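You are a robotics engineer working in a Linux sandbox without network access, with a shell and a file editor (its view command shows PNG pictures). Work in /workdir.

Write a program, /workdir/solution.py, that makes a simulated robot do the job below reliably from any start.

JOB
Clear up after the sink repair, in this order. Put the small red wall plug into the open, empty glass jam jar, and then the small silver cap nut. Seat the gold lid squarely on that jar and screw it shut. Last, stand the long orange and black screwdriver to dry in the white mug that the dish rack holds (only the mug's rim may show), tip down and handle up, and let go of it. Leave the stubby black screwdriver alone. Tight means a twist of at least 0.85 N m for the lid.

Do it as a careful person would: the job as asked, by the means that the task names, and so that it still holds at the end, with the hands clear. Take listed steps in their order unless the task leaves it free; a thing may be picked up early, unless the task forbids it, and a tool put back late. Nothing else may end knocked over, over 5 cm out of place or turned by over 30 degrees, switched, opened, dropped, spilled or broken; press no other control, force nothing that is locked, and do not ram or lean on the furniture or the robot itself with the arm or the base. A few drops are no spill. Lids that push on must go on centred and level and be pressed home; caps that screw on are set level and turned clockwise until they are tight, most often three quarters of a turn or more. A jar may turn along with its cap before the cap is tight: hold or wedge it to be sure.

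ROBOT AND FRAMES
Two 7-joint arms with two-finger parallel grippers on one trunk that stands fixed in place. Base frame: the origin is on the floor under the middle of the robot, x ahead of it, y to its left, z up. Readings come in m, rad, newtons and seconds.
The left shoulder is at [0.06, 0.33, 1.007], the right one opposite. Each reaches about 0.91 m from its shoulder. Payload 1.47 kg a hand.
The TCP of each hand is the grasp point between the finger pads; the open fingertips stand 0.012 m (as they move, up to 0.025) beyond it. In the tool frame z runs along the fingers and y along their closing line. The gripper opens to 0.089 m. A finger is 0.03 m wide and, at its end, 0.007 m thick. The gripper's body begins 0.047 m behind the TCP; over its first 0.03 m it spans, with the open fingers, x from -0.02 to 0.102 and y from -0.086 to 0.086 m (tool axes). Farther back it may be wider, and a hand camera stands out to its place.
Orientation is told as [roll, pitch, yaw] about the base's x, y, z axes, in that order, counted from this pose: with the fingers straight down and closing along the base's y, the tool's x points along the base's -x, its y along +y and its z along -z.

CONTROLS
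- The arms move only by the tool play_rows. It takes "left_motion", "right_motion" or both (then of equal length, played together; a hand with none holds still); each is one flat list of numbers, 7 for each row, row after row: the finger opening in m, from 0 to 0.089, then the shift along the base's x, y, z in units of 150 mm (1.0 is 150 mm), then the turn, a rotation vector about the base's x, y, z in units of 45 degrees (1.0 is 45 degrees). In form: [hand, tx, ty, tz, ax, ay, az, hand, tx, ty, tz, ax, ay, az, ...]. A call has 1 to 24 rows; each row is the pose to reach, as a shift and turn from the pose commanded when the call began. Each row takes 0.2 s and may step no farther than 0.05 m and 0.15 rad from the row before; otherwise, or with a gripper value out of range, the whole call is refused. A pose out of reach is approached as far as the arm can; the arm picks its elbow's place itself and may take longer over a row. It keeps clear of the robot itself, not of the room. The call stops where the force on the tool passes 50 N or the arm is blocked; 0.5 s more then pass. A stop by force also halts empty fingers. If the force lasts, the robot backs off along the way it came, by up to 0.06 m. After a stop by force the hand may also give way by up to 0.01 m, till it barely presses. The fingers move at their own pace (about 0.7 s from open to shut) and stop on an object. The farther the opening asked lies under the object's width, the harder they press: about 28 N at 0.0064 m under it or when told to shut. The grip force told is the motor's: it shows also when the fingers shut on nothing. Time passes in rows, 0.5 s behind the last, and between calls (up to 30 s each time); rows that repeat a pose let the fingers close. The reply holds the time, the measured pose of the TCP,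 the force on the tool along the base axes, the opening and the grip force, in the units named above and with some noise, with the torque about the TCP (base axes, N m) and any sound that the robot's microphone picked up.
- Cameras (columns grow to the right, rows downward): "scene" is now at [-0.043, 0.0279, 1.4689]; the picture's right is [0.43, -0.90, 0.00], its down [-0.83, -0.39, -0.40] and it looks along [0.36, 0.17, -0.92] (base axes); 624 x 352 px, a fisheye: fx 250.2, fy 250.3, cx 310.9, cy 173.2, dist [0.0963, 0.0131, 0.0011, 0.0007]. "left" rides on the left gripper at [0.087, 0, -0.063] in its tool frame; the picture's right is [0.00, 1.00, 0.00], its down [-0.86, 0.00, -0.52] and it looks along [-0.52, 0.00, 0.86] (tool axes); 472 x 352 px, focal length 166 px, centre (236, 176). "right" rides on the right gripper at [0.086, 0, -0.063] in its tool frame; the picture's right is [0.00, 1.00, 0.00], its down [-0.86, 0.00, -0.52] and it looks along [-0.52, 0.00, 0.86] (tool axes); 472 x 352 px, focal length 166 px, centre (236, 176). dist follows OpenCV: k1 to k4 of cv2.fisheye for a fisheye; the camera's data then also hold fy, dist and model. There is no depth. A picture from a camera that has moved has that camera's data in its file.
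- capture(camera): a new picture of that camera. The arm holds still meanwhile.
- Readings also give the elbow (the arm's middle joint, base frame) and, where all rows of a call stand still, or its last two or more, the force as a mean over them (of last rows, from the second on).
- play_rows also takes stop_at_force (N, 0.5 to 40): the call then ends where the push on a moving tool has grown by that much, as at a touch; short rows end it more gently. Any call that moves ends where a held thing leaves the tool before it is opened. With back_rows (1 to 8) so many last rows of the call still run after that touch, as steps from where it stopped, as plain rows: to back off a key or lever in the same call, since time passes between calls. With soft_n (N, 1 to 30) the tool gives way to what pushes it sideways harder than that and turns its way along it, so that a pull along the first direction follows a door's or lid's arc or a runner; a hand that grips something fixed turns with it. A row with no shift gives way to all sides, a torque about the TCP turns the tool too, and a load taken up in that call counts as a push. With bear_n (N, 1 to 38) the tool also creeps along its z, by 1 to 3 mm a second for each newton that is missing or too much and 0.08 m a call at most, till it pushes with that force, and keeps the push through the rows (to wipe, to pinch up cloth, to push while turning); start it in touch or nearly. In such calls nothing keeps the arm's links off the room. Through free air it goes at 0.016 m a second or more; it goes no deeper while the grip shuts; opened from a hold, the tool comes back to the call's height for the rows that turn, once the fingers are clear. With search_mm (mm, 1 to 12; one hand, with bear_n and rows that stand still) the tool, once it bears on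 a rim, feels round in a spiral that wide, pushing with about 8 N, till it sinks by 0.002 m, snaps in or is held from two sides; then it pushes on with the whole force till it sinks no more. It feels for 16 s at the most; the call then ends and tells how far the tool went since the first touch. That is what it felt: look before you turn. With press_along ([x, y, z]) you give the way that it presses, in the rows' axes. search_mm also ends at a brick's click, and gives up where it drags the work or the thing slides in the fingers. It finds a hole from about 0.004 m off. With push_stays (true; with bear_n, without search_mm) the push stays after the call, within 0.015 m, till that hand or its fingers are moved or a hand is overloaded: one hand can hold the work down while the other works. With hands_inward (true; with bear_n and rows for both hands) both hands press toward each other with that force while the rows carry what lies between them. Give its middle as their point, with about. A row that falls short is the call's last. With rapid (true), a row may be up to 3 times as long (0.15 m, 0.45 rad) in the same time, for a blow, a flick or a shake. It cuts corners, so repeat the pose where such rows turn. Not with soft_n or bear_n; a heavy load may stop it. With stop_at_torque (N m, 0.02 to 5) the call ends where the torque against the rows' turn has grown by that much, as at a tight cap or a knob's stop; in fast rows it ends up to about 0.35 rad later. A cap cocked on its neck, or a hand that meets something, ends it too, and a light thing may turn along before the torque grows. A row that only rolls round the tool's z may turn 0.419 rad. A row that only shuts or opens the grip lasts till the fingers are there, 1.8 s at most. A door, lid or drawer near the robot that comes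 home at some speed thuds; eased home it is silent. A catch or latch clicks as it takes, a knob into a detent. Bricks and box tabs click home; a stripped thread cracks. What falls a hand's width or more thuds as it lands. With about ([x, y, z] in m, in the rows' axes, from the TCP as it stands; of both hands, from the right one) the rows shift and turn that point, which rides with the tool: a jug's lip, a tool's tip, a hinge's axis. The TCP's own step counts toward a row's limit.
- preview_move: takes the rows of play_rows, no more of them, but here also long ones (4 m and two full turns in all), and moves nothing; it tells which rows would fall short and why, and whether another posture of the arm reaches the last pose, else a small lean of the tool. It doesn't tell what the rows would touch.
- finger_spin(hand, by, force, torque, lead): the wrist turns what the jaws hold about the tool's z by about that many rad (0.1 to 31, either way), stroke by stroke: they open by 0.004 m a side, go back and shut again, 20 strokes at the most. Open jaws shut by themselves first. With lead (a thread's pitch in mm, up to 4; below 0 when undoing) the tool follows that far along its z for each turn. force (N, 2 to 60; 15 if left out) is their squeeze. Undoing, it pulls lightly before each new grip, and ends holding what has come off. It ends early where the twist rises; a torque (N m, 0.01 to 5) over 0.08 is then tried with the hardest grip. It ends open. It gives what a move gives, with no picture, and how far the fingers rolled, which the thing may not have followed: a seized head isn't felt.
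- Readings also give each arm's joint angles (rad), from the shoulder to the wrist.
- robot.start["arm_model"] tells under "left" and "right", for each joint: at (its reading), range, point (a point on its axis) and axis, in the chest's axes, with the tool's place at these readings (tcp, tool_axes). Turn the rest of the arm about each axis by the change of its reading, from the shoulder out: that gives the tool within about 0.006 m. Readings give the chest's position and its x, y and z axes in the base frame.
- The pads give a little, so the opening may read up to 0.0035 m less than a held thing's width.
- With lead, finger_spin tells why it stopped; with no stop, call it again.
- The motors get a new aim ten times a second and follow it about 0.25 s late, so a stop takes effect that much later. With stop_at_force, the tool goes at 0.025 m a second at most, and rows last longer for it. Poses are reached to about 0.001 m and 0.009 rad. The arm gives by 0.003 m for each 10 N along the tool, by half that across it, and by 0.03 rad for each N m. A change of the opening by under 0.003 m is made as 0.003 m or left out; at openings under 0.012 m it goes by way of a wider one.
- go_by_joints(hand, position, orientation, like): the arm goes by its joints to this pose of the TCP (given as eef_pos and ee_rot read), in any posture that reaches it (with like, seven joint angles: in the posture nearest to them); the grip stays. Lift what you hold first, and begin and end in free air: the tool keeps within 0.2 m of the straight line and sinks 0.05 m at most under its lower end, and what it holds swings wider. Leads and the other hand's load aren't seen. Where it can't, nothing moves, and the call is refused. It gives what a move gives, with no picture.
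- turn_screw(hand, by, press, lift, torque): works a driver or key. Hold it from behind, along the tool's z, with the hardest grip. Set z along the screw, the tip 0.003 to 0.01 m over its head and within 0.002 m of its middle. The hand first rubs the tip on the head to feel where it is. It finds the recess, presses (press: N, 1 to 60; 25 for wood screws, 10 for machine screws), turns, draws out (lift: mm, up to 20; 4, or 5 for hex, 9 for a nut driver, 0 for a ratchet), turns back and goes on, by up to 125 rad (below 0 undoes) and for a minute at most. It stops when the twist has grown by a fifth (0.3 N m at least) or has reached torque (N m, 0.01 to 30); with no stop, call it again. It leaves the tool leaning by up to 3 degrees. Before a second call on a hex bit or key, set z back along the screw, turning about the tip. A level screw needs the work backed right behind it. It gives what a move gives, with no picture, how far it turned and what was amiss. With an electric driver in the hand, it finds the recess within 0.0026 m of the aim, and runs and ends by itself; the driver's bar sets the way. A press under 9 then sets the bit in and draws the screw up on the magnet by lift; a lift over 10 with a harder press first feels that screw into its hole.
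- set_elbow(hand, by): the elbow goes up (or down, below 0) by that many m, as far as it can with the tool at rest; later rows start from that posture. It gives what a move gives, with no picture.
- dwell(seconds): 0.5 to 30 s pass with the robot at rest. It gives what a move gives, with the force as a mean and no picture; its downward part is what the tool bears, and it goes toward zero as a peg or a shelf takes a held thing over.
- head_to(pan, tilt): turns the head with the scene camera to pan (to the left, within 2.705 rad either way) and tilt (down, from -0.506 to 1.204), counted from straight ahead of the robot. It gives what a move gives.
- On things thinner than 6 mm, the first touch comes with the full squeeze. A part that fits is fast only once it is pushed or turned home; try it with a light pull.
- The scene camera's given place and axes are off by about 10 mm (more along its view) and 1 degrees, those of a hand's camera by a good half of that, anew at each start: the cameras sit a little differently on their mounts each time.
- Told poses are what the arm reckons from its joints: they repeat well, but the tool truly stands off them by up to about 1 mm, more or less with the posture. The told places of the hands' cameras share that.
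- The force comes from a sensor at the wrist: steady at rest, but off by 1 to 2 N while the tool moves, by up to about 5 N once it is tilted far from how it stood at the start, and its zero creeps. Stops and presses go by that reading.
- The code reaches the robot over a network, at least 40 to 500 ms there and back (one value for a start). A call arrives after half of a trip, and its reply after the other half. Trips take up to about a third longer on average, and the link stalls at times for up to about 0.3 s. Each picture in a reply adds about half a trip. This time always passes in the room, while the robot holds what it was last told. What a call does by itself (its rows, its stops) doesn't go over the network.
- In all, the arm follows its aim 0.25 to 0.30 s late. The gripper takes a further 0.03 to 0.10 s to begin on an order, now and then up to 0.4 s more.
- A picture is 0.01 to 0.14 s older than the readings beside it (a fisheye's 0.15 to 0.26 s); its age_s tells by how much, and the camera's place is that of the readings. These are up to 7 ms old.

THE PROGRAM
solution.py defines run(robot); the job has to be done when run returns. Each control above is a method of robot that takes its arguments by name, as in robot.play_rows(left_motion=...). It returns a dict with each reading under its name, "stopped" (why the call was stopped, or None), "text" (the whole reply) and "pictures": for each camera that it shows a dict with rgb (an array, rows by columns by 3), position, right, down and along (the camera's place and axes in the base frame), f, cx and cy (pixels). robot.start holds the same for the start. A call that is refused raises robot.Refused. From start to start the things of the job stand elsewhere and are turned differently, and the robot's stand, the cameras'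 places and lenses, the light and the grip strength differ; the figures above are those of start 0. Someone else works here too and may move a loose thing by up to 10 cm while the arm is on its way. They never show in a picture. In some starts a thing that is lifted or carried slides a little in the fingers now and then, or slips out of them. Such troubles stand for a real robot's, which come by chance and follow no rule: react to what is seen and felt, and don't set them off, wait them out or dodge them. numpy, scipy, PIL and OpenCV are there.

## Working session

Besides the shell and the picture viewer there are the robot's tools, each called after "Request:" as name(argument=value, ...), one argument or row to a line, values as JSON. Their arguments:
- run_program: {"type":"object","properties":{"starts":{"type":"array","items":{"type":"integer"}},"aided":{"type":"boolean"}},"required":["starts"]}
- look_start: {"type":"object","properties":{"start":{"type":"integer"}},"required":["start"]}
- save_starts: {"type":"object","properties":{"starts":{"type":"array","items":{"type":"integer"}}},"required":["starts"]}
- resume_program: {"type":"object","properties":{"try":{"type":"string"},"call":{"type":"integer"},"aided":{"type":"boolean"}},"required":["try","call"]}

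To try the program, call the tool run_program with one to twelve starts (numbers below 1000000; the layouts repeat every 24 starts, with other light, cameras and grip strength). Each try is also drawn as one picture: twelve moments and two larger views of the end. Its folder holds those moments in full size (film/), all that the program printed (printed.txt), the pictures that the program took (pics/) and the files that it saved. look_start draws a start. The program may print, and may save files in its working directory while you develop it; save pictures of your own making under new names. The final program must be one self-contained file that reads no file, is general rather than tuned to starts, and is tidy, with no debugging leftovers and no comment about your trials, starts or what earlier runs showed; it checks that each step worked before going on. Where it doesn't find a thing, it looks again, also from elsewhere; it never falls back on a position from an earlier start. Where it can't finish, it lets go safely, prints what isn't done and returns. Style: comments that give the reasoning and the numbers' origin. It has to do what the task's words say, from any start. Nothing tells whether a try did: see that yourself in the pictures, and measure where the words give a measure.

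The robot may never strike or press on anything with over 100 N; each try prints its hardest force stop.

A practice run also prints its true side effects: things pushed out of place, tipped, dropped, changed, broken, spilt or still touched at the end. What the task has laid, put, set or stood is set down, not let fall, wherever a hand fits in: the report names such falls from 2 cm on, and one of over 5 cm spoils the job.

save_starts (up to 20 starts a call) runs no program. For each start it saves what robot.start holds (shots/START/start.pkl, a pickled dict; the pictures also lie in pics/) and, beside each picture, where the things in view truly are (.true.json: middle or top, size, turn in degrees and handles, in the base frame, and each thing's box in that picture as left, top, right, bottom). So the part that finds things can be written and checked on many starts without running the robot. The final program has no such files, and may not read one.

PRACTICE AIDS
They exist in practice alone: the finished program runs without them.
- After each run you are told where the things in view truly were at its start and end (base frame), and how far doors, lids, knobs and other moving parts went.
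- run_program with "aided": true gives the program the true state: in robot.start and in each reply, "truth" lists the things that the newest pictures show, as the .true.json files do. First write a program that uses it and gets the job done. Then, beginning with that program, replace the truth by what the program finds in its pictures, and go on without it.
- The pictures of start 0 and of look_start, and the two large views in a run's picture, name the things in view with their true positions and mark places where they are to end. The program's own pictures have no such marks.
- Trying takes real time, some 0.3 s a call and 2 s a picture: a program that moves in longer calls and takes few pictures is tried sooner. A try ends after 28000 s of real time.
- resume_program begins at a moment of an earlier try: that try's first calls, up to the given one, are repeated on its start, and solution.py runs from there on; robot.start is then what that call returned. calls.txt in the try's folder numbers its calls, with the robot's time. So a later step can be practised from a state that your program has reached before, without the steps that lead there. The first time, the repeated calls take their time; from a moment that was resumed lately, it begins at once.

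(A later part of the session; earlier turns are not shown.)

```bash
cd /workdir; wc -l dev/src/*.py; cat dev/src/p0_head.py dev/src/p1_motion.py
```

```text
  107 dev/src/p0_head.py
  370 dev/src/p1_motion.py
  160 dev/src/p2_view.py
  167 dev/src/p3_find.py
  222 dev/src/p4_room.py
  564 dev/src/p5_job.py
 1590 total
"""Clear up after the sink repair.

The wall plug and then the cap nut go into the jam jar, the lid is screwed on while
the other hand holds the jar, and the long screwdriver is stood in the rack's mug.

Everything is found with the two hand cameras, which are first calibrated on the
counter's wood grain. Each grasp and each move is chosen against a rough solid model
of the robot, the furniture and the things seen. Units are m, rad and N; places are in
the base frame unless they are called local (tool frame).
"""
import itertools
from collections import namedtuple
from functools import partial

import cv2
import numpy as np
from scipy.optimize import least_squares
from scipy.spatial.transform import Rotation

X, Y, UP = np.eye(3)
FINGERS_DOWN = np.diag([-1.0, 1.0, -1.0])   # tool axes at roll = pitch = yaw = 0
WIDE_OPEN = 0.089
COUNTER_GUESS = 0.93    # a usual counter height; the calibration starts from it


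class Trouble(Exception):
    """A step did not work out; the message says what was seen or felt."""


# ---------------------------------------------------------------- geometry

def turn(axis, angle):
    return Rotation.from_rotvec(np.multiply(axis, angle)).as_matrix()


def unit(vectors):
    return vectors / np.linalg.norm(vectors, axis=-1, keepdims=True)


def heading(angle):
    return np.array([np.cos(angle), np.sin(angle), 0.0])


def bearing(vector):
    return np.arctan2(vector[1], vector[0])


def apart(a, b):
    """Level distance between two places."""
    return np.hypot(a[0] - b[0], a[1] - b[1])


def downward(yaw, pitch=0.0, roll=0.0):
    """Tool axes with the camera looking toward yaw; pitch swings the fingers that way."""
    return turn(UP, yaw) @ turn(Y, -pitch) @ turn(X, roll) @ FINGERS_DOWN


def level(yaw, dip=0.0):
    """Tool axes with the fingers toward yaw, dip under the level, and the camera on top."""
    return downward(yaw + np.pi, dip - np.pi / 2)


class Pose:
    """A place p and axes R (as columns)."""

    def __init__(self, p, R):
        self.p, self.R = np.array(p, float), np.array(R, float)

    def moved(self, shift):
        return Pose(self.p + shift, self.R)

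    def backed(self, length):
        return self.moved(-length * self.R[:, 2])

    def turned(self, rotation, about=None):
        about = self.p if about is None else about
        return Pose(about + rotation @ (self.p - about), rotation @ self.R)

    def to_base(self, local):
        return self.p + np.asarray(local) @ self.R.T

    def to_local(self, points):
        return (np.asarray(points) - self.p) @ self.R

    def step_to(self, other):
        """The shift and the rotation vector that lead to another pose."""
        return other.p - self.p, Rotation.from_matrix(other.R @ self.R.T).as_rotvec()

    def is_near(self, other, length, angle):
        shift, twist = self.step_to(other)
        return np.linalg.norm(shift) < length and np.linalg.norm(twist) < angle


class Solid(namedtuple("Solid", "x y bottom top radius half_x half_y yaw", defaults=(0, 0, 0))):
    """An upright prism on a rounded rectangle: a box, a cylinder or a lying rod."""

    @classmethod
    def box(cls, x0, x1, y0, y1, bottom, top):
        return cls((x0 + x1) / 2, (y0 + y1) / 2, bottom, top, 0, (x1 - x0) / 2, (y1 - y0) / 2)

    def distance(self, points):
        local = np.abs((points - [self.x, self.y, 0]) @ turn(UP, self.yaw))
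        side = np.hypot(np.maximum(local[..., 0] - self.half_x, 0),
                        np.maximum(local[..., 1] - self.half_y, 0)) - self.radius
        height = np.maximum(self.bottom - points[..., 2], points[..., 2] - self.top)
        return np.hypot(np.maximum(side, 0), np.maximum(height, 0))


# ---------------------------------------------------------------- the robot's shape

def finger_reach(opening):
    """How far the fingertips stand beyond the TCP.

    Each finger rides on a 55 mm link: 12 mm when open, 25 mm when nearly shut.
    """
    return np.sqrt(0.055 ** 2 - (opening / 2 - 0.009) ** 2) - 0.030


def hand_balls(opening):
    """Balls (local x, y, z, radius) that cover the gripper; the pads' 12 come first."""
    tip, face = finger_reach(opening), opening / 2
    sides = (-1, 1)
    balls = [(x, s * (face + 0.004), tip - back, 0.004)
             for s in sides for x in (-0.011, 0.011) for back in (0.004, 0.016, 0.028)]
    # A finger thickens toward its joint, 26 mm outside the pad and 61 mm behind the tip.
    # The knuckle bulges to the stated 86 mm when open and swings in as the fingers shut.
    knuckle = 0.045 + 0.35 * opening
    for s, x in itertools.product(sides, (-0.006, 0.006)):
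        balls += [(x, s * (face + 0.008), tip - 0.040, 0.009),
                  (x, s * (face + 0.016), tip - 0.051, 0.009),
                  (x, s * (face + 0.026), tip - 0.061, 0.010),
                  (x, s * knuckle, tip - 0.076, 0.011),
                  (x, s * (knuckle - 0.018), -0.075, 0.014)]
    balls += [(0, y, -0.067, 0.021) for y in (-0.03, -0.01, 0.01, 0.03)]
    balls += [(0, y, z, 0.036) for y in (-0.018, 0.018) for z in (-0.098, -0.125)]
    # The camera: a 30 mm box on a stalk.
    balls += [(0.087 + x, y, -0.062 + z, 0.013)
              for x, y, z in itertools.product((-0.006, 0.006), repeat=3)]
    balls += [(0.045, 0, -0.1, 0.012), (0.065, 0, -0.082, 0.012)]
    return np.array(balls)


PADS = 12


class Arm:
    """Kinematics of one arm, for many postures at once, from the robot's own model."""

    def __init__(self, model, chest):
        self.at = np.array(model["at"])
        self.low, self.high = np.array(model["range"]).T
        self.points = chest.to_base(model["point"])
        self.axes = np.array(model["axis"]) @ chest.R.T
        self.axes /= np.linalg.norm(self.axes, axis=1)[:, None]
        tool_axes = Rotation.from_matrix(chest.R @ np.array(model["tool_axes"]).T).as_matrix()
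        self.tool = Pose(chest.to_base(model["tcp"]), tool_axes)
        shoulder, _, _, elbow, wrist, _, flange = self.points
        forearm = self.axes[4] * (self.axes[4] @ (wrist - elbow))
        # (link, centre, radius): upper arm, elbow, forearm, the wrist's housing, the flange.
        balls = [(2, shoulder + f * (elbow - shoulder), 0.07) for f in (0, 0.33, 0.66, 1)]
        balls += [(3, wrist - f * forearm, 0.05) for f in (0.9, 0.7, 0.5)]
        balls += [(4, wrist - f * forearm + s * self.axes[5], 0.045)
                  for f in (0.3, 0.15, 0) for s in (-0.04, 0.04)]
        balls += [(5, flange - back * self.tool.R[:, 2], 0.043) for back in (0, 0.04, 0.08, 0.11)]
        self.ball_links, self.ball_centres, self.ball_radii = map(np.array, zip(*balls))

    def links(self, q):
        """Rotation and shift of each link since the model's readings."""
        joints = Rotation.from_rotvec(((q - self.at)[..., None] * self.axes).reshape(-1, 3))
        joints = joints.as_matrix().reshape(len(q), 7, 3, 3)
        R, t, rotations, shifts = np.eye(3), 0.0, [], []
        for i, point in enumerate(self.points):
            after = R @ joints[:, i]
            R, t = after, t + R @ point - after @ point
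            rotations.append(R)
            shifts.append(t)
        return np.stack(rotations, 1), np.stack(shifts, 1)

    def forward(self, q):
        """TCP places, tool axes and Jacobians (a turn counts as its sweep at 0.3 m)."""
        R, t = self.links(q)
        tcp = R[:, 6] @ self.tool.p + t[:, 6]
        axes = np.einsum("nkij,kj->nki", R, self.axes)
        levers = tcp[:, None] - np.einsum("nkij,kj->nki", R, self.points) - t
        jacobian = np.concatenate([np.cross(axes, levers), 0.3 * axes], 2).transpose(0, 2, 1)
        return tcp, R[:, 6] @ self.tool.R, jacobian

    def pose_at(self, q):
        tcp, axes, _ = self.forward(q[None])
        return Pose(tcp[0], axes[0])

    def solve(self, goals, seeds, steps=12, easing=0):
        """Damped least squares from each seed to its goal: the postures, and which got there.

        In the first `easing` steps the spare joint is used to get away from the joints' ends.
        """
        places, axes = np.array([g.p for g in goals]), np.array([g.R for g in goals])
        q = np.array(seeds, float)
        for k in range(easing + steps):
            tcp, R, J = self.forward(q)
            miss = np.c_[places - tcp,
                         0.3 * Rotation.from_matrix(axes @ R.transpose(0, 2, 1)).as_rotvec()]
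            ease = (np.clip(q, self.low + 0.55, self.high - 0.55) - q)[..., None] * (k < easing)
            Jt = J.transpose(0, 2, 1)
            step = ease + Jt @ np.linalg.solve(J @ Jt + 2e-4 * np.eye(6), miss[..., None] - J @ ease)
            q += step[..., 0] * 0.4 / np.maximum(np.abs(step).max(1), 0.4)
            if k < easing:
                q[:, ::2] = (q[:, ::2] + np.pi) % (2 * np.pi) - np.pi
        return q, np.linalg.norm(miss, axis=1) < 5e-4

    def seeds(self, goal):
        """Elbow-up postures facing the goal, with the three rolling joints spread out."""
        home = self.pose_at(np.zeros(7)).p - self.points[0]
        swing = (bearing(goal.p - self.points[0]) - bearing(home)) * self.axes[0, 2]
        return [(swing - 0.8 * q3, 0, q3, 1.7, q5, 1.2, q7) for q3, q5, q7 in
                itertools.product((-1.2, -0.6, 0, 0.6, 1.2), (-2.2, 0, 2.2), (-2, 0, 2))]

    def strain(self, q):
        """0 for an easy posture, growing near a joint's end or a stretched arm; inf past them."""
        room = np.minimum(q - self.low, self.high - q).min(1)
        agility = np.linalg.svd(self.forward(q)[2], compute_uv=False)[:, -1]
        strain = (3 * np.maximum(0.4 - room, 0) + 20 * np.maximum(0.09 - agility, 0)
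                  + 0.25 * np.abs(q[:, 2]) + 0.15 * np.abs(q[:, 4])
                  + 2 * np.maximum(0.45 - np.abs(q[:, 5]), 0))   # a straight wrist is ambiguous
        # The elbow stays up and in front, and bent: at 0.5 rad the arm is about straight.
        usual = ((np.abs(q[:, 0] - 0.6) < 2.1) & (q[:, 1] > -1.3) & (np.abs(q[:, 2]) < 2)
                 & (q[:, 3] > 0.5))
        return np.where((room > 0.1) & usual, strain, np.inf)

    def balls(self, q, carried):
        """Centres and radii of the hand's balls (local, as given) and the arm's."""
        R, t = self.links(q)
        links = np.r_[np.full(len(carried), 6), self.ball_links]
        centres = np.r_[self.tool.to_base(carried[:, :3]), self.ball_centres]
        return (np.einsum("nkij,kj->nki", R[:, links], centres) + t[:, links],
                np.r_[carried[:, 3], self.ball_radii])


# ---------------------------------------------------------------- moving a hand

Plan = namedtuple("Plan", "cost poses way option")   # way: the postures up to the first pose
Load = namedtuple("Load", "name pose width")    # a held thing, with its local pose


class Hand:
    """One arm with its gripper. `room` has the robot, the latest reply and the solids."""

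    def __init__(self, room, name):
        self.room, self.name, self.other = room, name, None
        start = room.robot.start
        self.arm = Arm(start["arm_model"][name],
                       Pose(start["chest position"], np.transpose(start["chest axes"])))
        self.shoulder = self.arm.points[0]
        self.side = np.sign(self.shoulder[1])
        self.asked = self.width
        self.mount = np.zeros(6)    # the camera's mounting error
        self.load = None
        self.way_out = []           # poses that lead from a tight place back to free air

    def reading(self, key):
        return np.array(self.room.reply[f"{self.name}_{key}"], float)

    @property
    def pose(self):
        R = Rotation.from_euler("xyz", self.reading("ee_rot")).as_matrix() @ FINGERS_DOWN
        return Pose(self.reading("eef_pos"), R)

    @property
    def posture(self):
        return self.reading("joint angles")

    @property
    def width(self):
        return float(np.clip(self.reading("grip_width"), 0, WIDE_OPEN))

    def shape(self, opening=None, loaded=True):
        """The local balls of the gripper and of what it holds."""
        balls = [hand_balls(self.width if opening is None else opening)]
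        for first, last, radius, _ in SHAPES[self.load.name] if self.load and loaded else []:
            centres = self.load.pose.to_base(strip(first, last, 0)[::3])
            balls.append(np.c_[centres, np.full(len(centres), radius)])
        return np.concatenate(balls)

    def carrying(self, pose):
        """The hand's pose that gives its load this pose."""
        R = pose.R @ self.load.pose.R.T
        return Pose(pose.p - R @ self.load.pose.p, R)

    def clearance(self, q, shape, ignore=(), touching=False):
        """The least gap, in each posture, to the room's solids and to the other arm.

        With `touching` the pads are meant to come down to the counter.
        """
        centres, radii = self.arm.balls(q, shape)
        gaps = self.room.gaps(centres, ignore) - radii
        over = self.room.counter().distance(centres) - radii
        if touching:
            over[:, :PADS] = np.inf
        others, other_radii = self.other.arm.balls(self.other.posture[None], self.other.shape())
        between = np.linalg.norm(centres[:, :, None] - others[0], axis=3) - other_radii
        return np.minimum(np.minimum(gaps, over), between.min(2) - radii).min(1)

    def postures_for(self, options, shape, least, ignore, touching, stay):
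        """Each posture from which an option can be carried out, as (cost, posture, option)."""
        tries = [(option, seed) for option in options
                 for seed in [self.posture] + ([] if stay else self.arm.seeds(option[1][0]))]
        q, good = self.arm.solve([option[1][0] for option, _ in tries],
                                 [seed for _, seed in tries], easing=0 if stay else 35)
        good &= np.isfinite(self.arm.strain(q))
        kept, q = [option for (option, _), ok in zip(tries, good) if ok], q[good]
        if not kept:
            return []
        onward, strain, gap = q, np.zeros(len(q)), np.full(len(q), np.inf)
        for k in range(len(kept[0][1])):
            onward, good = self.arm.solve([option[1][k] for option in kept], onward)
            strain = np.maximum(strain, np.where(good, self.arm.strain(onward), np.inf))
            gap = np.minimum(gap, self.clearance(onward, shape, ignore, touching))
        costs = (np.array([option[0] for option in kept]) + strain
                 + np.where(gap > least, 50 * np.maximum(0.025 - gap, 0), np.inf)
                 + np.abs(q - self.posture) @ ([0.06] * 6 + [0.03]))
        return [found for found in zip(costs, q, kept) if np.isfinite(found[0])]

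    def plan(self, options, opening=None, least=0.012, ignore=(), touching=False, stay=False):
        """The best of the options (cost, poses, ...), or None.

        The arm goes to an option's first pose by its joints and through the others in
        straight lines. Tight gaps, strained joints and a long way add to the cost. With
        `touching` the pads and the load are meant to meet something. With `stay` the arm
        keeps its present posture.
        """
        shape, found, room = self.shape(opening, loaded=not touching), [], self.room
        # The hand's own gap needs no posture, so it weeds out options cheaply.
        options = [(cost + room.shake * room.dice.random(), poses, *rest)
                   for cost, poses, *rest in options if least < min(
                       (room.gaps(pose.to_base(shape[:, :3]), ignore) - shape[:, 3]).min()
                       for pose in poses)]
        options.sort(key=lambda option: option[0])
        for first in range(0, len(options), 12):
            if found and found[0][0] <= options[first][0]:
                break
            found += self.postures_for(options[first:first + 12], shape, least, ignore,
                                       touching, stay)
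            found.sort(key=lambda each: each[0])
        for _ in range(4):
            if not found:
                break
            cost, posture, option = found[0]
            way = [posture] if stay else self.route(posture)
            if way:
                return Plan(cost, option[1], way, option)
            found = [each for each in found if np.abs(each[1] - posture).max() > 0.5]
        return None

    def way_is_clear(self, q0, q1, least, bounds):
        """Whether the joints can go straight from q0 to q1, as go_by_joints takes them."""
        q = np.linspace(q0, q1, int(np.abs(q1 - q0).max() / 0.04) + 3)
        tcp = self.arm.forward(q)[0]
        # go_by_joints refuses a way that strays 0.2 m from the line or sinks by 0.05 m.
        strays = np.linalg.norm(tcp - np.linspace(tcp[0], tcp[-1], len(q)), axis=1).max()
        sinks = min(tcp[0, 2], tcp[-1, 2]) - tcp[:, 2].min()
        if strays > 0.16 or sinks > 0.035 or np.any(tcp != np.clip(tcp, *bounds)):
            return False
        gap = self.clearance(q, self.shape())
        # The ends may be tighter than the way between them.
        travelled = np.abs(q - q0).max(1)
        allowed = np.minimum(gap[0] + 0.02 * travelled, gap[-1] + 0.02 * travelled[::-1])
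        return bool(np.all(gap >= np.minimum(least, allowed - 0.003)))

    def join(self, here, goal, least, bounds):
        """Grow a tree of clear ways from each end, through random postures, till they meet."""
        clear = partial(self.way_is_clear, least=least, bounds=bounds)
        if clear(here, goal):
            return [goal]
        dice, spreads = self.room.dice, np.linspace(0.08, 0.7, 600)[:, None]
        q = here + dice.random((600, 1)) * (goal - here) + dice.normal(0, spreads, (600, 7))
        tcp = self.arm.forward(q)[0]
        q = q[np.all(tcp == np.clip(tcp, *bounds), 1) & np.isfinite(self.arm.strain(q))]
        trees = [[here]], [[goal]]
        for stop in q[self.clearance(q, self.shape()) > least + 0.01]:
            ways = []
            for tree in trees:
                nearest = sorted(tree[1:], key=lambda way: np.linalg.norm(way[-1] - stop))[:2]
                ways.append(next((way + [stop] for way in tree[:1] + nearest
                                  if clear(way[-1], stop)), None))
                tree += filter(None, ways[-1:])
            if all(ways):
                way = ways[0] + ways[1][-2::-1]
                for k in range(len(way) - 2, 0, -1):    # leave out the stops not needed
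                    if clear(way[k - 1], way[k + 1]):
                        del way[k]
                return way[1:]
        return None

    def route(self, goal):
        """The postures by which to reach the goal posture, or None if no way is found."""
        ends = self.arm.forward(np.array([self.posture, goal]))[0]
        # A load is carried low and without wide swings where that can be done, so that
        # it lands on the counter and stays there if it slips.
        carefully = [(0.02, 0.04), (0.012, 0.08)] if self.load else [(0.025, 1.0)]
        ways = (self.join(self.posture, goal, least, (ends.min(0) - leeway, ends.max(0) + leeway))
                for least, leeway in carefully + [(0.012, 1.0)])
        return next(filter(None, ways), None)

    def follow(self, plan):
        """Go to a plan's first pose."""
        if plan is None:
            raise Trouble(f"the {self.name} hand has no room or reach for its next pose")
        for pose, q in zip([*map(self.arm.pose_at, plan.way[:-1]), plan.poses[0]], plan.way):
            angles = Rotation.from_matrix(pose.R @ FINGERS_DOWN).as_euler("xyz")
            stopped = self.room.call("go_by_joints", hand=self.name, position=pose.p.tolist(),
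                                     orientation=angles.tolist(), like=q.tolist())
            self.check_load()
            if stopped:
                raise Trouble(f"the {self.name} arm was stopped: {stopped}")

    def line(self, goal, step=0.03, swing=0.12, hold=0, **stops):
        """Move straight, by at most `step` and `swing` a row. Returns why it stopped early."""
        while True:
            shift, twist = self.pose.step_to(goal)
            count = int(max(np.linalg.norm(shift) / step, np.linalg.norm(twist) / swing)) + 1
            parts = [k / count for k in range(1, min(count, 24 - hold) + 1)]
            rows = [[self.asked, *(part * shift / 0.15), *(part * twist / (np.pi / 4))]
                    for part in parts + parts[-1:] * hold]
            stopped = self.room.call(
                "play_rows", **{f"{self.name}_motion": np.ravel(rows).tolist()}, **stops)
            self.check_load()
            if "out of reach" in self.room.reply["text"]:
                return stopped or "out of reach"
            if stopped or parts[-1] == 1:
                return stopped

    def move(self, goal, **how):
        """Move straight where nothing is expected in the way."""
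        stopped = self.line(goal, **how)
        if stopped:
            raise Trouble(f"the {self.name} hand did not get through: {stopped}")

    def feel(self, goal, before=0.006, beyond=0.008, force=3.0):
        """Come up to a pose at which a touch is due. Returns how much later it came, or None.

        A stop acts 0.25 s late, so the stretch round the goal is taken at 7 mm a second.
        """
        length = np.linalg.norm(goal.p - self.pose.p)
        way = (goal.p - self.pose.p) / length
        touched = (length > before + 0.002
                   and self.line(goal.moved(-before * way), 0.01, stop_at_force=force)
                   or self.line(goal.moved(beyond * way), 0.0014, stop_at_force=force))
        return (self.pose.p - goal.p) @ way if touched and touched != "out of reach" else None

    def withdraw(self):
        """Leave a tight place by the way that was noted on going in."""
        while self.way_out:
            self.line(self.way_out[0], step=0.015)
            self.way_out.pop(0)

    def check_load(self):
        """Fingers that have closed further than on the thing have lost it."""
        if self.load and self.width < 0.6 * self.load.width:
            name, self.load = self.load.name, None
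            self.room.lose(name, self.pose.p)
            raise Trouble(f"the {name} slipped out of the fingers")

    def grip(self, opening):
        """Set the fingers; a single row lasts until they are there."""
        self.asked = float(np.clip(opening, 0, WIDE_OPEN))
        self.room.call("play_rows", **{f"{self.name}_motion": [self.asked] + [0.0] * 6})
        return self.width

    def look(self, above=0.0):
        """A picture, in which the parts of the robot that are higher than `above` are masked."""
        picture = self.room.robot.capture(camera=self.name)["pictures"][self.name]
        own = self.shape(loaded=False)
        others, other_radii = self.other.arm.balls(self.other.posture[None], self.other.shape())
        centres, radii = np.r_[self.pose.to_base(own[:, :3]), others[0]], np.r_[own[:, 3], other_radii]
        high = centres[:, 2] > above
        return View(picture, self.mount, self.room.top, (centres[high], radii[high]))
```

```bash
cd /workdir; cat dev/src/p2_view.py dev/src/p3_find.py
```

```text
# ---------------------------------------------------------------- pictures

def ramp(values, none, full):
    """0 at `none`, 1 at `full` and beyond, straight in between."""
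    return np.clip((values - none) / (full - none), 0, 1)


def blur(image, sigma):
    return cv2.GaussianBlur(np.float32(image), (0, 0), sigma)


def grid(x0, x1, y0, y1, z, cell):
    """The points of a level grid; rows run along x and columns along y."""
    x, y = np.meshgrid(np.arange(x0, x1, cell), np.arange(y0, y1, cell), indexing="ij")
    return np.stack([x, y, np.full_like(x, z)], -1)


class View:
    """One hand-camera picture with its geometry and colours.

    Colours are logs of channel ratios, taken relative to the counter's wood in the same
    picture. That cancels each camera's own brightness and colour cast.
    """

    def __init__(self, picture, mount, top, robot_balls):
        axes = np.transpose([picture["right"], picture["down"], picture["along"]])
        self.told = Pose(picture["position"], Rotation.from_matrix(axes).as_matrix())
        self.f = picture["f"]
        self.centre = np.array([picture["cx"], picture["cy"]]) - 0.5
        self.remount(mount)
        logs = np.log(np.float32(picture["rgb"]) + 8)    # + 8 tames the grain in the dark
        pixels = np.stack(np.indices(logs.shape[:2])[::-1], -1)
        self.open = np.float32(~self.hidden(pixels, *robot_balls))
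        red, yellow = logs[..., 0] - logs[..., 1], logs[..., 1] - logs[..., 2]
        light = logs.mean(2)
        # Wood is brownish under any cast, and fills most of the counter's front strip.
        x, y, _ = np.moveaxis(self.on_plane(pixels, top), -1, 0)
        wood = ((self.open > 0) & (red > 0.1) & (red < 0.6) & (yellow > 0) & (yellow < 0.7)
                & (x > 0.3) & (x < 0.8) & (np.abs(y) < 0.6))
        usual = (0.24, 0.25, np.median(light) + 0.4)    # for a picture with no wood in it
        red, yellow, light = (c - (np.median(c[wood]) if wood.sum() > 2000 else u)
                              for c, u in zip((red, yellow, light), usual))
        self.light = light
        self.wood = self.open * (ramp(np.abs(red), 0.2, 0.12) * ramp(light, -1.3, -0.9)
                                 * ramp(np.abs(yellow), 0.3, 0.2))
        # As (red, yellow): the plug is (0.66, -0.12), the orange handle (0.26, 0.12),
        # gold (-0.02, 0.63) and anything grey (-0.2, -0.3). Each map is 0 on wood.
        self.colours = {name: np.float32(self.open * image) for name, image in {
            "red": ramp(np.minimum(red, red - yellow), 0.1, 0.55),
            "orange": ramp(np.minimum(red, red + yellow), 0.05, 0.25) * ramp(red - yellow, 0.6, 0.4),
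            "gold": ramp(yellow - 1.1 * red, 0.1, 0.5),
            "gilt": ramp(yellow - 1.1 * red, 0.0, 0.3),
            "grey": ramp(-red - yellow, 0.0, 0.5),
            "steel": ramp(-red - yellow, 0.0, 0.5) * ramp(light, -1.3, -0.7),
            "black": ramp(-red - yellow, 0.05, 0.35) * ramp(light, -0.1, -0.45),
            "white": ramp(logs.min(2), 3.0, 5.5) * ramp(np.ptp(logs, axis=2), 0.55, 0.3),
            "open": 1.0}.items()}
        self.colours["other"] = np.float32(1 - self.wood)

    def remount(self, mount):
        """Correct the told pose by a shift and a rotation vector in the camera's axes."""
        self.pose = Pose(self.told.to_base(mount[:3]), self.told.R @ turn(mount[3:6], 1))

    def rays(self, pixels):
        flat = (pixels - self.centre) / self.f
        return np.concatenate([flat, np.ones_like(flat[..., :1])], -1) @ self.pose.R.T

    def on_plane(self, pixels, z):
        rays = self.rays(pixels)
        return self.pose.p + rays * (z - self.pose.p[2]) / np.minimum(rays[..., 2:], -1e-3)

    def project(self, points):
        local = self.pose.to_local(points)
        return self.centre + self.f * local[..., :2] / np.maximum(local[..., 2:], 1e-4)

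    def hidden(self, pixels, centres, radii):
        """Which pixels show the robot itself (worked out for every second pixel)."""
        rays = self.rays(pixels[::2, ::2])
        rays /= np.linalg.norm(rays, axis=-1, keepdims=True)
        toward = centres - self.pose.p
        far = np.linalg.norm(toward, axis=1)
        seen = far > radii + 0.012      # leaves out the camera's own box
        limit = np.sqrt(far[seen] ** 2 - (radii[seen] + 0.003) ** 2)
        hit = np.uint8((np.float32(rays) @ np.float32(toward[seen].T) > limit).any(-1))
        hit = cv2.morphologyEx(hit, cv2.MORPH_CLOSE, np.ones((9, 9)))
        return cv2.resize(hit, pixels.shape[1::-1]) > 0

    def at(self, image, points):
        """An image's values where the points (rows by columns by 3) show; 0 outside it."""
        pixels = np.float32(np.clip(self.project(points), -9, 9999))
        return cv2.remap(np.float32(image), pixels[..., 0], pixels[..., 1], cv2.INTER_LINEAR)

    def covers(self, points):
        """Which points are in plain view. Beyond 55 degrees from straight down, things smear."""
        offsets = points - self.pose.p
        return ((np.hypot(offsets[..., 0], offsets[..., 1]) < -1.45 * offsets[..., 2])
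                & (self.at(self.open, points) > 0.5))


def matched_patches(first, second, usable, search):
    """Pairs of (row, column) at which two level maps show the same 21-cell patch of grain."""
    edge = 11 + search
    mask = np.zeros_like(usable)
    mask[edge:-edge, edge:-edge] = usable[edge:-edge, edge:-edge]
    corners = cv2.goodFeaturesToTrack(first, 60, 0.01, 10, mask=mask, blockSize=15)
    for col, row in ([] if corners is None else corners[:, 0].astype(int)):
        fit = cv2.matchTemplate(second[row - edge + 1:row + edge, col - edge + 1:col + edge],
                                first[row - 10:row + 11, col - 10:col + 11], cv2.TM_CCOEFF_NORMED)
        i, j = np.unravel_index(fit.argmax(), fit.shape)
        if fit[i, j] < 0.72 or min(i, j) == 0 or max(i, j) == 2 * search:
            continue
        # A paraboloid through the peak gives fractions of a cell. Straight grain has a
        # flat peak along the grain, and tells nothing.
        n = fit[i - 1:i + 2, j - 1:j + 2]
        slope = np.array([n[2, 1] - n[0, 1], n[1, 2] - n[1, 0]]) / 2
        mixed = (n[0, 2] + n[2, 0] - n[0, 0] - n[2, 2]) / 4
        bend = np.array([[2 * n[1, 1] - n[0, 1] - n[2, 1], mixed],
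                         [mixed, 2 * n[1, 1] - n[1, 0] - n[1, 2]]])
        if np.linalg.eigvalsh(bend)[0] > 0.01:
            yield (row, col), (row + i - search, col + j - search) + np.linalg.solve(bend, slope)


def calibrate(views, top):
    """A camera's mounting error and the counter's height, from views of the wood grain.

    With both right, all views agree on where each patch of grain lies. Returns them
    with the number of patches that agree to a millimetre.
    """
    cell, guess, agreeing = 0.00125, np.r_[np.zeros(6), top], 0
    # The told pose may be 10 mm and a degree off, so the first search is wide.
    for search in (20, 6, 3):
        points = grid(0.28, 0.78, -0.55, 0.4, guess[6], cell)
        maps, usable, pairs = [], [], []
        for view in views:
            view.remount(guess)
            grain = view.at(view.light, points)
            maps.append(blur(grain, 1) - blur(grain, 5))
            wood = cv2.morphologyEx(view.wood, cv2.MORPH_CLOSE, np.ones((3, 3)))
            usable.append(cv2.erode(np.uint8(view.at(wood, points) > 0.3), np.ones((25, 25))))
        for a, b in itertools.combinations(range(len(views)), 2):
            found = list(matched_patches(maps[a], maps[b], usable[a] & usable[b], search))
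            if found:
                places = points[0, 0] + np.pad(np.array(found) * cell, ((0, 0), (0, 0), (0, 1)))
                pairs.append([(views[k], views[k].project(places[:, side]))
                              for side, k in enumerate((a, b))])
        if not pairs:
            break

        def misses(x):
            for view in views:
                view.remount(x)
            return 1000 * np.concatenate([(a.on_plane(pa, x[6]) - b.on_plane(pb, x[6]))[:, :2]
                                          for (a, pa), (b, pb) in pairs]).ravel()

        guess = least_squares(misses, guess, loss="cauchy" if agreeing else "soft_l1",
                              f_scale=0.7, x_scale=0.01).x
        agreeing = int((np.hypot(*misses(guess).reshape(-1, 2).T) < 1).sum())
    return guess[:6], guess[6], agreeing


# ---------------------------------------------------------------- finding things

def strip(x0, x1, *ys, rod=0.0):
    """Points every 3 mm along lines from x0 to x1, draped over a rod of that radius."""
    xs = np.linspace(x0, x1, int(round(abs(x1 - x0) / 0.003)) + 1)
    return np.array([(x, y, np.sqrt(max(rod ** 2 - y ** 2, 0))) for x in xs for y in ys])


def arcs(count, *radii):
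    """Circles of points, cut into `count` sectors."""
    angles = np.linspace(0, 2 * np.pi, 48, endpoint=False).reshape(count, -1) + 0.06
    return [np.array([r * heading(a) for a in sector for r in radii]) for sector in angles]


class Stencil:
    """How a thing looks: patches that have more of some colour than the places beside them.

    A cue is (colour, usual contrast, the patch's points, sets of points beside it). All
    contrasts must show, so the edge of something bigger does not pass for the thing.
    """

    def __init__(self, height, yaws, least, *cues):
        self.height, self.yaws, self.least, self.cues = height, yaws, least, cues
        self.points = np.concatenate([points for cue in cues for points in cue[2:]])
        self.reach = np.linalg.norm(self.points, axis=1).max()

    def score(self, mean):
        """From 0 to 1, given a function for the mean of a colour over some points."""
        contrasts = []
        for colour, usual, patch, *besides in self.cues:
            inner = mean(colour, patch)
            contrasts += [np.tanh(np.maximum(inner - mean(colour, beside), 1e-3) / usual)
                          for beside in besides]
        # The harmonic mean, as that is ruled by the weakest contrast.
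        shown = ramp(mean("open", self.points), 0.5, 0.9)
        return shown / np.mean(1 / np.array(contrasts), 0)

    def scores(self, view, places, axes):
        """The score for the thing at each of these places, with these axes."""
        if len(self.yaws) > 1:      # a rod: its stencil rolls round to face the camera
            side = unit(np.cross(view.pose.p - places, axes[..., 0]))
            axes = np.stack([axes[..., 0], side, np.cross(axes[..., 0], side)], -1)
        return self.score(lambda colour, points: view.at(
            view.colours[colour], places[:, None] + points @ axes.transpose(0, 2, 1)).mean(1))

    def search(self, view, points, allowed):
        """The best level pose (x, y, yaw) on a grid of points."""
        cell = points[1, 0, 0] - points[0, 0, 0]
        half = int(self.reach / cell) + 1
        edges = [cell * (np.arange(2 * half + 2) - half - 0.5)] * 2
        maps = {colour: view.at(view.colours[colour], points)
                for colour in {"open", *(cue[0] for cue in self.cues)}}
        best = (-1.0,)
        for yaw in self.yaws:
            def mean(colour, own):
                kernel = np.histogramdd((own @ turn(UP, yaw).T)[:, :2], edges)[0] / len(own)
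                return cv2.filter2D(maps[colour], -1, kernel, borderType=cv2.BORDER_CONSTANT)

            scores = self.score(mean) * allowed
            at = np.unravel_index(scores.argmax(), scores.shape)
            best = max(best, (scores[at], *points[at][:2], yaw))
        return np.array(best[1:])

    def refine(self, view, posed, guess, spans):
        """Climb to the best numbers near `guess`; `posed` turns them into places and axes."""
        offsets = np.array(list(itertools.product(
            *[np.linspace(-span, span, 5) if span else [0] for span in spans])))
        for zoom in (1, 1, 0.6, 0.4, 0.25):
            tried = guess + zoom * offsets
            scores = self.scores(view, *posed(tried))
            # The mean of the near-best is the middle of a flat top.
            weights = np.exp((scores - scores.max()) / (0.02 * zoom ** 2))
            guess = weights @ tried / weights.sum()
        return guess, float(self.scores(view, *posed(guess[None]))[0])

    def find(self, view, points, allowed=1.0):
        """The likeliest place for the thing, lying level at the grid's height."""
        z = points[0, 0, 2]

        def posed(values):
            return np.c_[values[:, :2], np.full(len(values), z)], turn(values[:, 2:], UP)

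        # The search is flat, so it is off by more the higher the stencil is draped.
        span = 0.003 + 0.25 * self.points[:, 2].max()
        (x, y, yaw), score = self.refine(view, posed, self.search(view, points, allowed),
                                         (span, span, 0.1 if len(self.yaws) > 1 else 0))
        return Sight(np.array([x, y, z]), yaw, score)

    def near(self, view, top, place, within):
        """The thing's sight no farther than `within` from a place, or None."""
        (x, y), reach = place[:2], within + self.reach
        points = grid(x - reach, x + reach, y - reach, y + reach, top + self.height, 0.002)
        sight = self.find(view, points, apart(points.T, place).T < within)
        return sight if sight.score > self.least else None


Sight = namedtuple("Sight", "p yaw score")
ALL_ROUND = np.radians(np.arange(0, 360, 10))

# Sizes as measured on the things themselves. Heights count from the counter.
JAR_HEIGHT, LID_HEIGHT, LID_SEAT = 0.098, 0.015, 0.088     # the lid's foot sinks to its seat
MUG_HEIGHT, MUG_FLOOR = 0.121, 0.033
DRIVER_TIP = 0.158      # from the middle of the black grip, which is the driver's origin

# Each thing as rods along its own x: (from, to, radius, height).
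SHAPES = {
    "driver": [(-0.027, 0.042, 0.017, 0.032), (0.060, 0.156, 0.004, 0.020)],
    "stubby": [(-0.010, 0.010, 0.019, 0.034), (0.030, 0.064, 0.004, 0.021)],
    "jar": [(0, 0, 0.038, LID_SEAT + LID_HEIGHT)],
    "lid": [(0, 0, 0.0325, LID_HEIGHT)],
    "plug": [(-0.015, 0.015, 0.005, 0.010)],
    "nut": [(0, 0, 0.010, 0.016)],
}

STENCILS = {
    # Along x: orange cap, black grip, orange collar, steel shaft.
    "driver": Stencil(
        0.015, ALL_ROUND, 0.58,
        ("black", 0.7, strip(-0.027, 0.027, -0.01, 0, 0.01, rod=0.015),
         strip(-0.024, 0.024, 0.019, 0.024), strip(-0.024, 0.024, -0.019, -0.024),
         strip(0.031, 0.040, -0.005, 0.005, rod=0.012)),
        ("orange", 0.6, strip(0.031, 0.055, -0.007, 0, 0.007, rod=0.011),
         strip(0.033, 0.054, -0.018, 0.018), strip(0.066, 0.075, -0.008, 0.008)),
        ("orange", 0.5, strip(-0.037, -0.031, -0.008, 0, 0.008, rod=0.015),
         strip(-0.027, -0.021, -0.008, 0, 0.008, rod=0.016)),
        ("other", 0.3, strip(0.070, 0.150, -0.001, 0.001), strip(0.070, 0.150, -0.008, 0.008))),
    "stubby": Stencil(
        0.016, ALL_ROUND[::2], 0.6,
        ("black", 0.7, strip(-0.018, 0.018, -0.01, 0, 0.01), *arcs(3, 0.034, 0.040)),
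        ("other", 0.8, strip(-0.018, 0.018, -0.01, 0, 0.01), *arcs(8, 0.042, 0.048)),
        ("other", 0.4, strip(0.036, 0.06, -0.001, 0.001), strip(0.042, 0.06, -0.012, 0.012))),
    # The glass hardly shows, but the thin gilt collar round its neck does.
    "jar": Stencil(0.0816, [0.0], 0.4, *[("gilt", 0.5, *sector) for sector in zip(
        arcs(3, 0.030, 0.0315), arcs(3, 0.024, 0.026), arcs(3, 0.036, 0.038))]),
    # A low cylinder's outline is centred on its half height, from any side.
    "lid": Stencil(0.009, [0.0], 0.55, (
        "gold", 0.8, arcs(1, 0.012, 0.024, 0.029, 0.031)[0], *arcs(6, 0.034, 0.036, 0.042))),
    "plug": Stencil(0.004, ALL_ROUND[:18], 0.6, (
        "red", 0.7, strip(-0.018, 0.018, -0.002, 0.002), strip(-0.018, 0.018, 0.008, 0.011),
        strip(-0.018, 0.018, -0.008, -0.011), strip(0.023, 0.029, 0), strip(-0.023, -0.029, 0))),
    # Bare wood all round tells the nut from a screwdriver's shaft or a bowl's rim.
    "nut": Stencil(0.006, [0.0], 0.52,
                   ("steel", 0.8, arcs(1, 0.003, 0.006, 0.008)[0], *arcs(2, 0.014, 0.018)),
                   ("other", 0.8, arcs(1, 0.003, 0.006, 0.008)[0], *arcs(12, 0.017, 0.021))),
    # The rack's rail may hide the near third of the rim, so only the far sectors count.
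    "mug": Stencil(MUG_HEIGHT, [0.0], 0.8, *[("white", 0.3, *sector) for sector in zip(
        arcs(8, 0.037, 0.0395), arcs(8, 0.043, 0.046)) if sector[0][:, 0].max() > 0.001]),
}


LID_ON_JAR = Stencil(LID_SEAT + STENCILS["lid"].height, [0.0], 0.55, *STENCILS["lid"].cues)

# In the jar things lean on each other and on the glass, so only a spot of colour is asked for.
IN_JAR = {
    "plug": Stencil(0.008, [0.0], 0.5,
                    ("red", 0.5, *arcs(1, 0.001, 0.003), *arcs(1, 0.010, 0.014))),
    "nut": Stencil(0.010, [0.0], 0.62,
                   ("steel", 0.5, *arcs(1, 0.002, 0.005, 0.007), *arcs(3, 0.012, 0.015))),
}

# Of a driver in the mug, the rack lets only the handle's end show: its cap, with the black
# grip under it and no more orange round it.
HANDLE_END = Stencil(0.0, ALL_ROUND, 0.85, (
    "orange", 0.5, strip(-0.039, -0.030, -0.009, 0, 0.009, rod=0.014),
    strip(-0.018, -0.009, -0.008, 0, 0.008, rod=0.016), strip(-0.039, -0.030, 0.021, 0.025),
    strip(-0.039, -0.030, -0.021, -0.025), strip(-0.062, -0.056, -0.008, 0, 0.008)))
```

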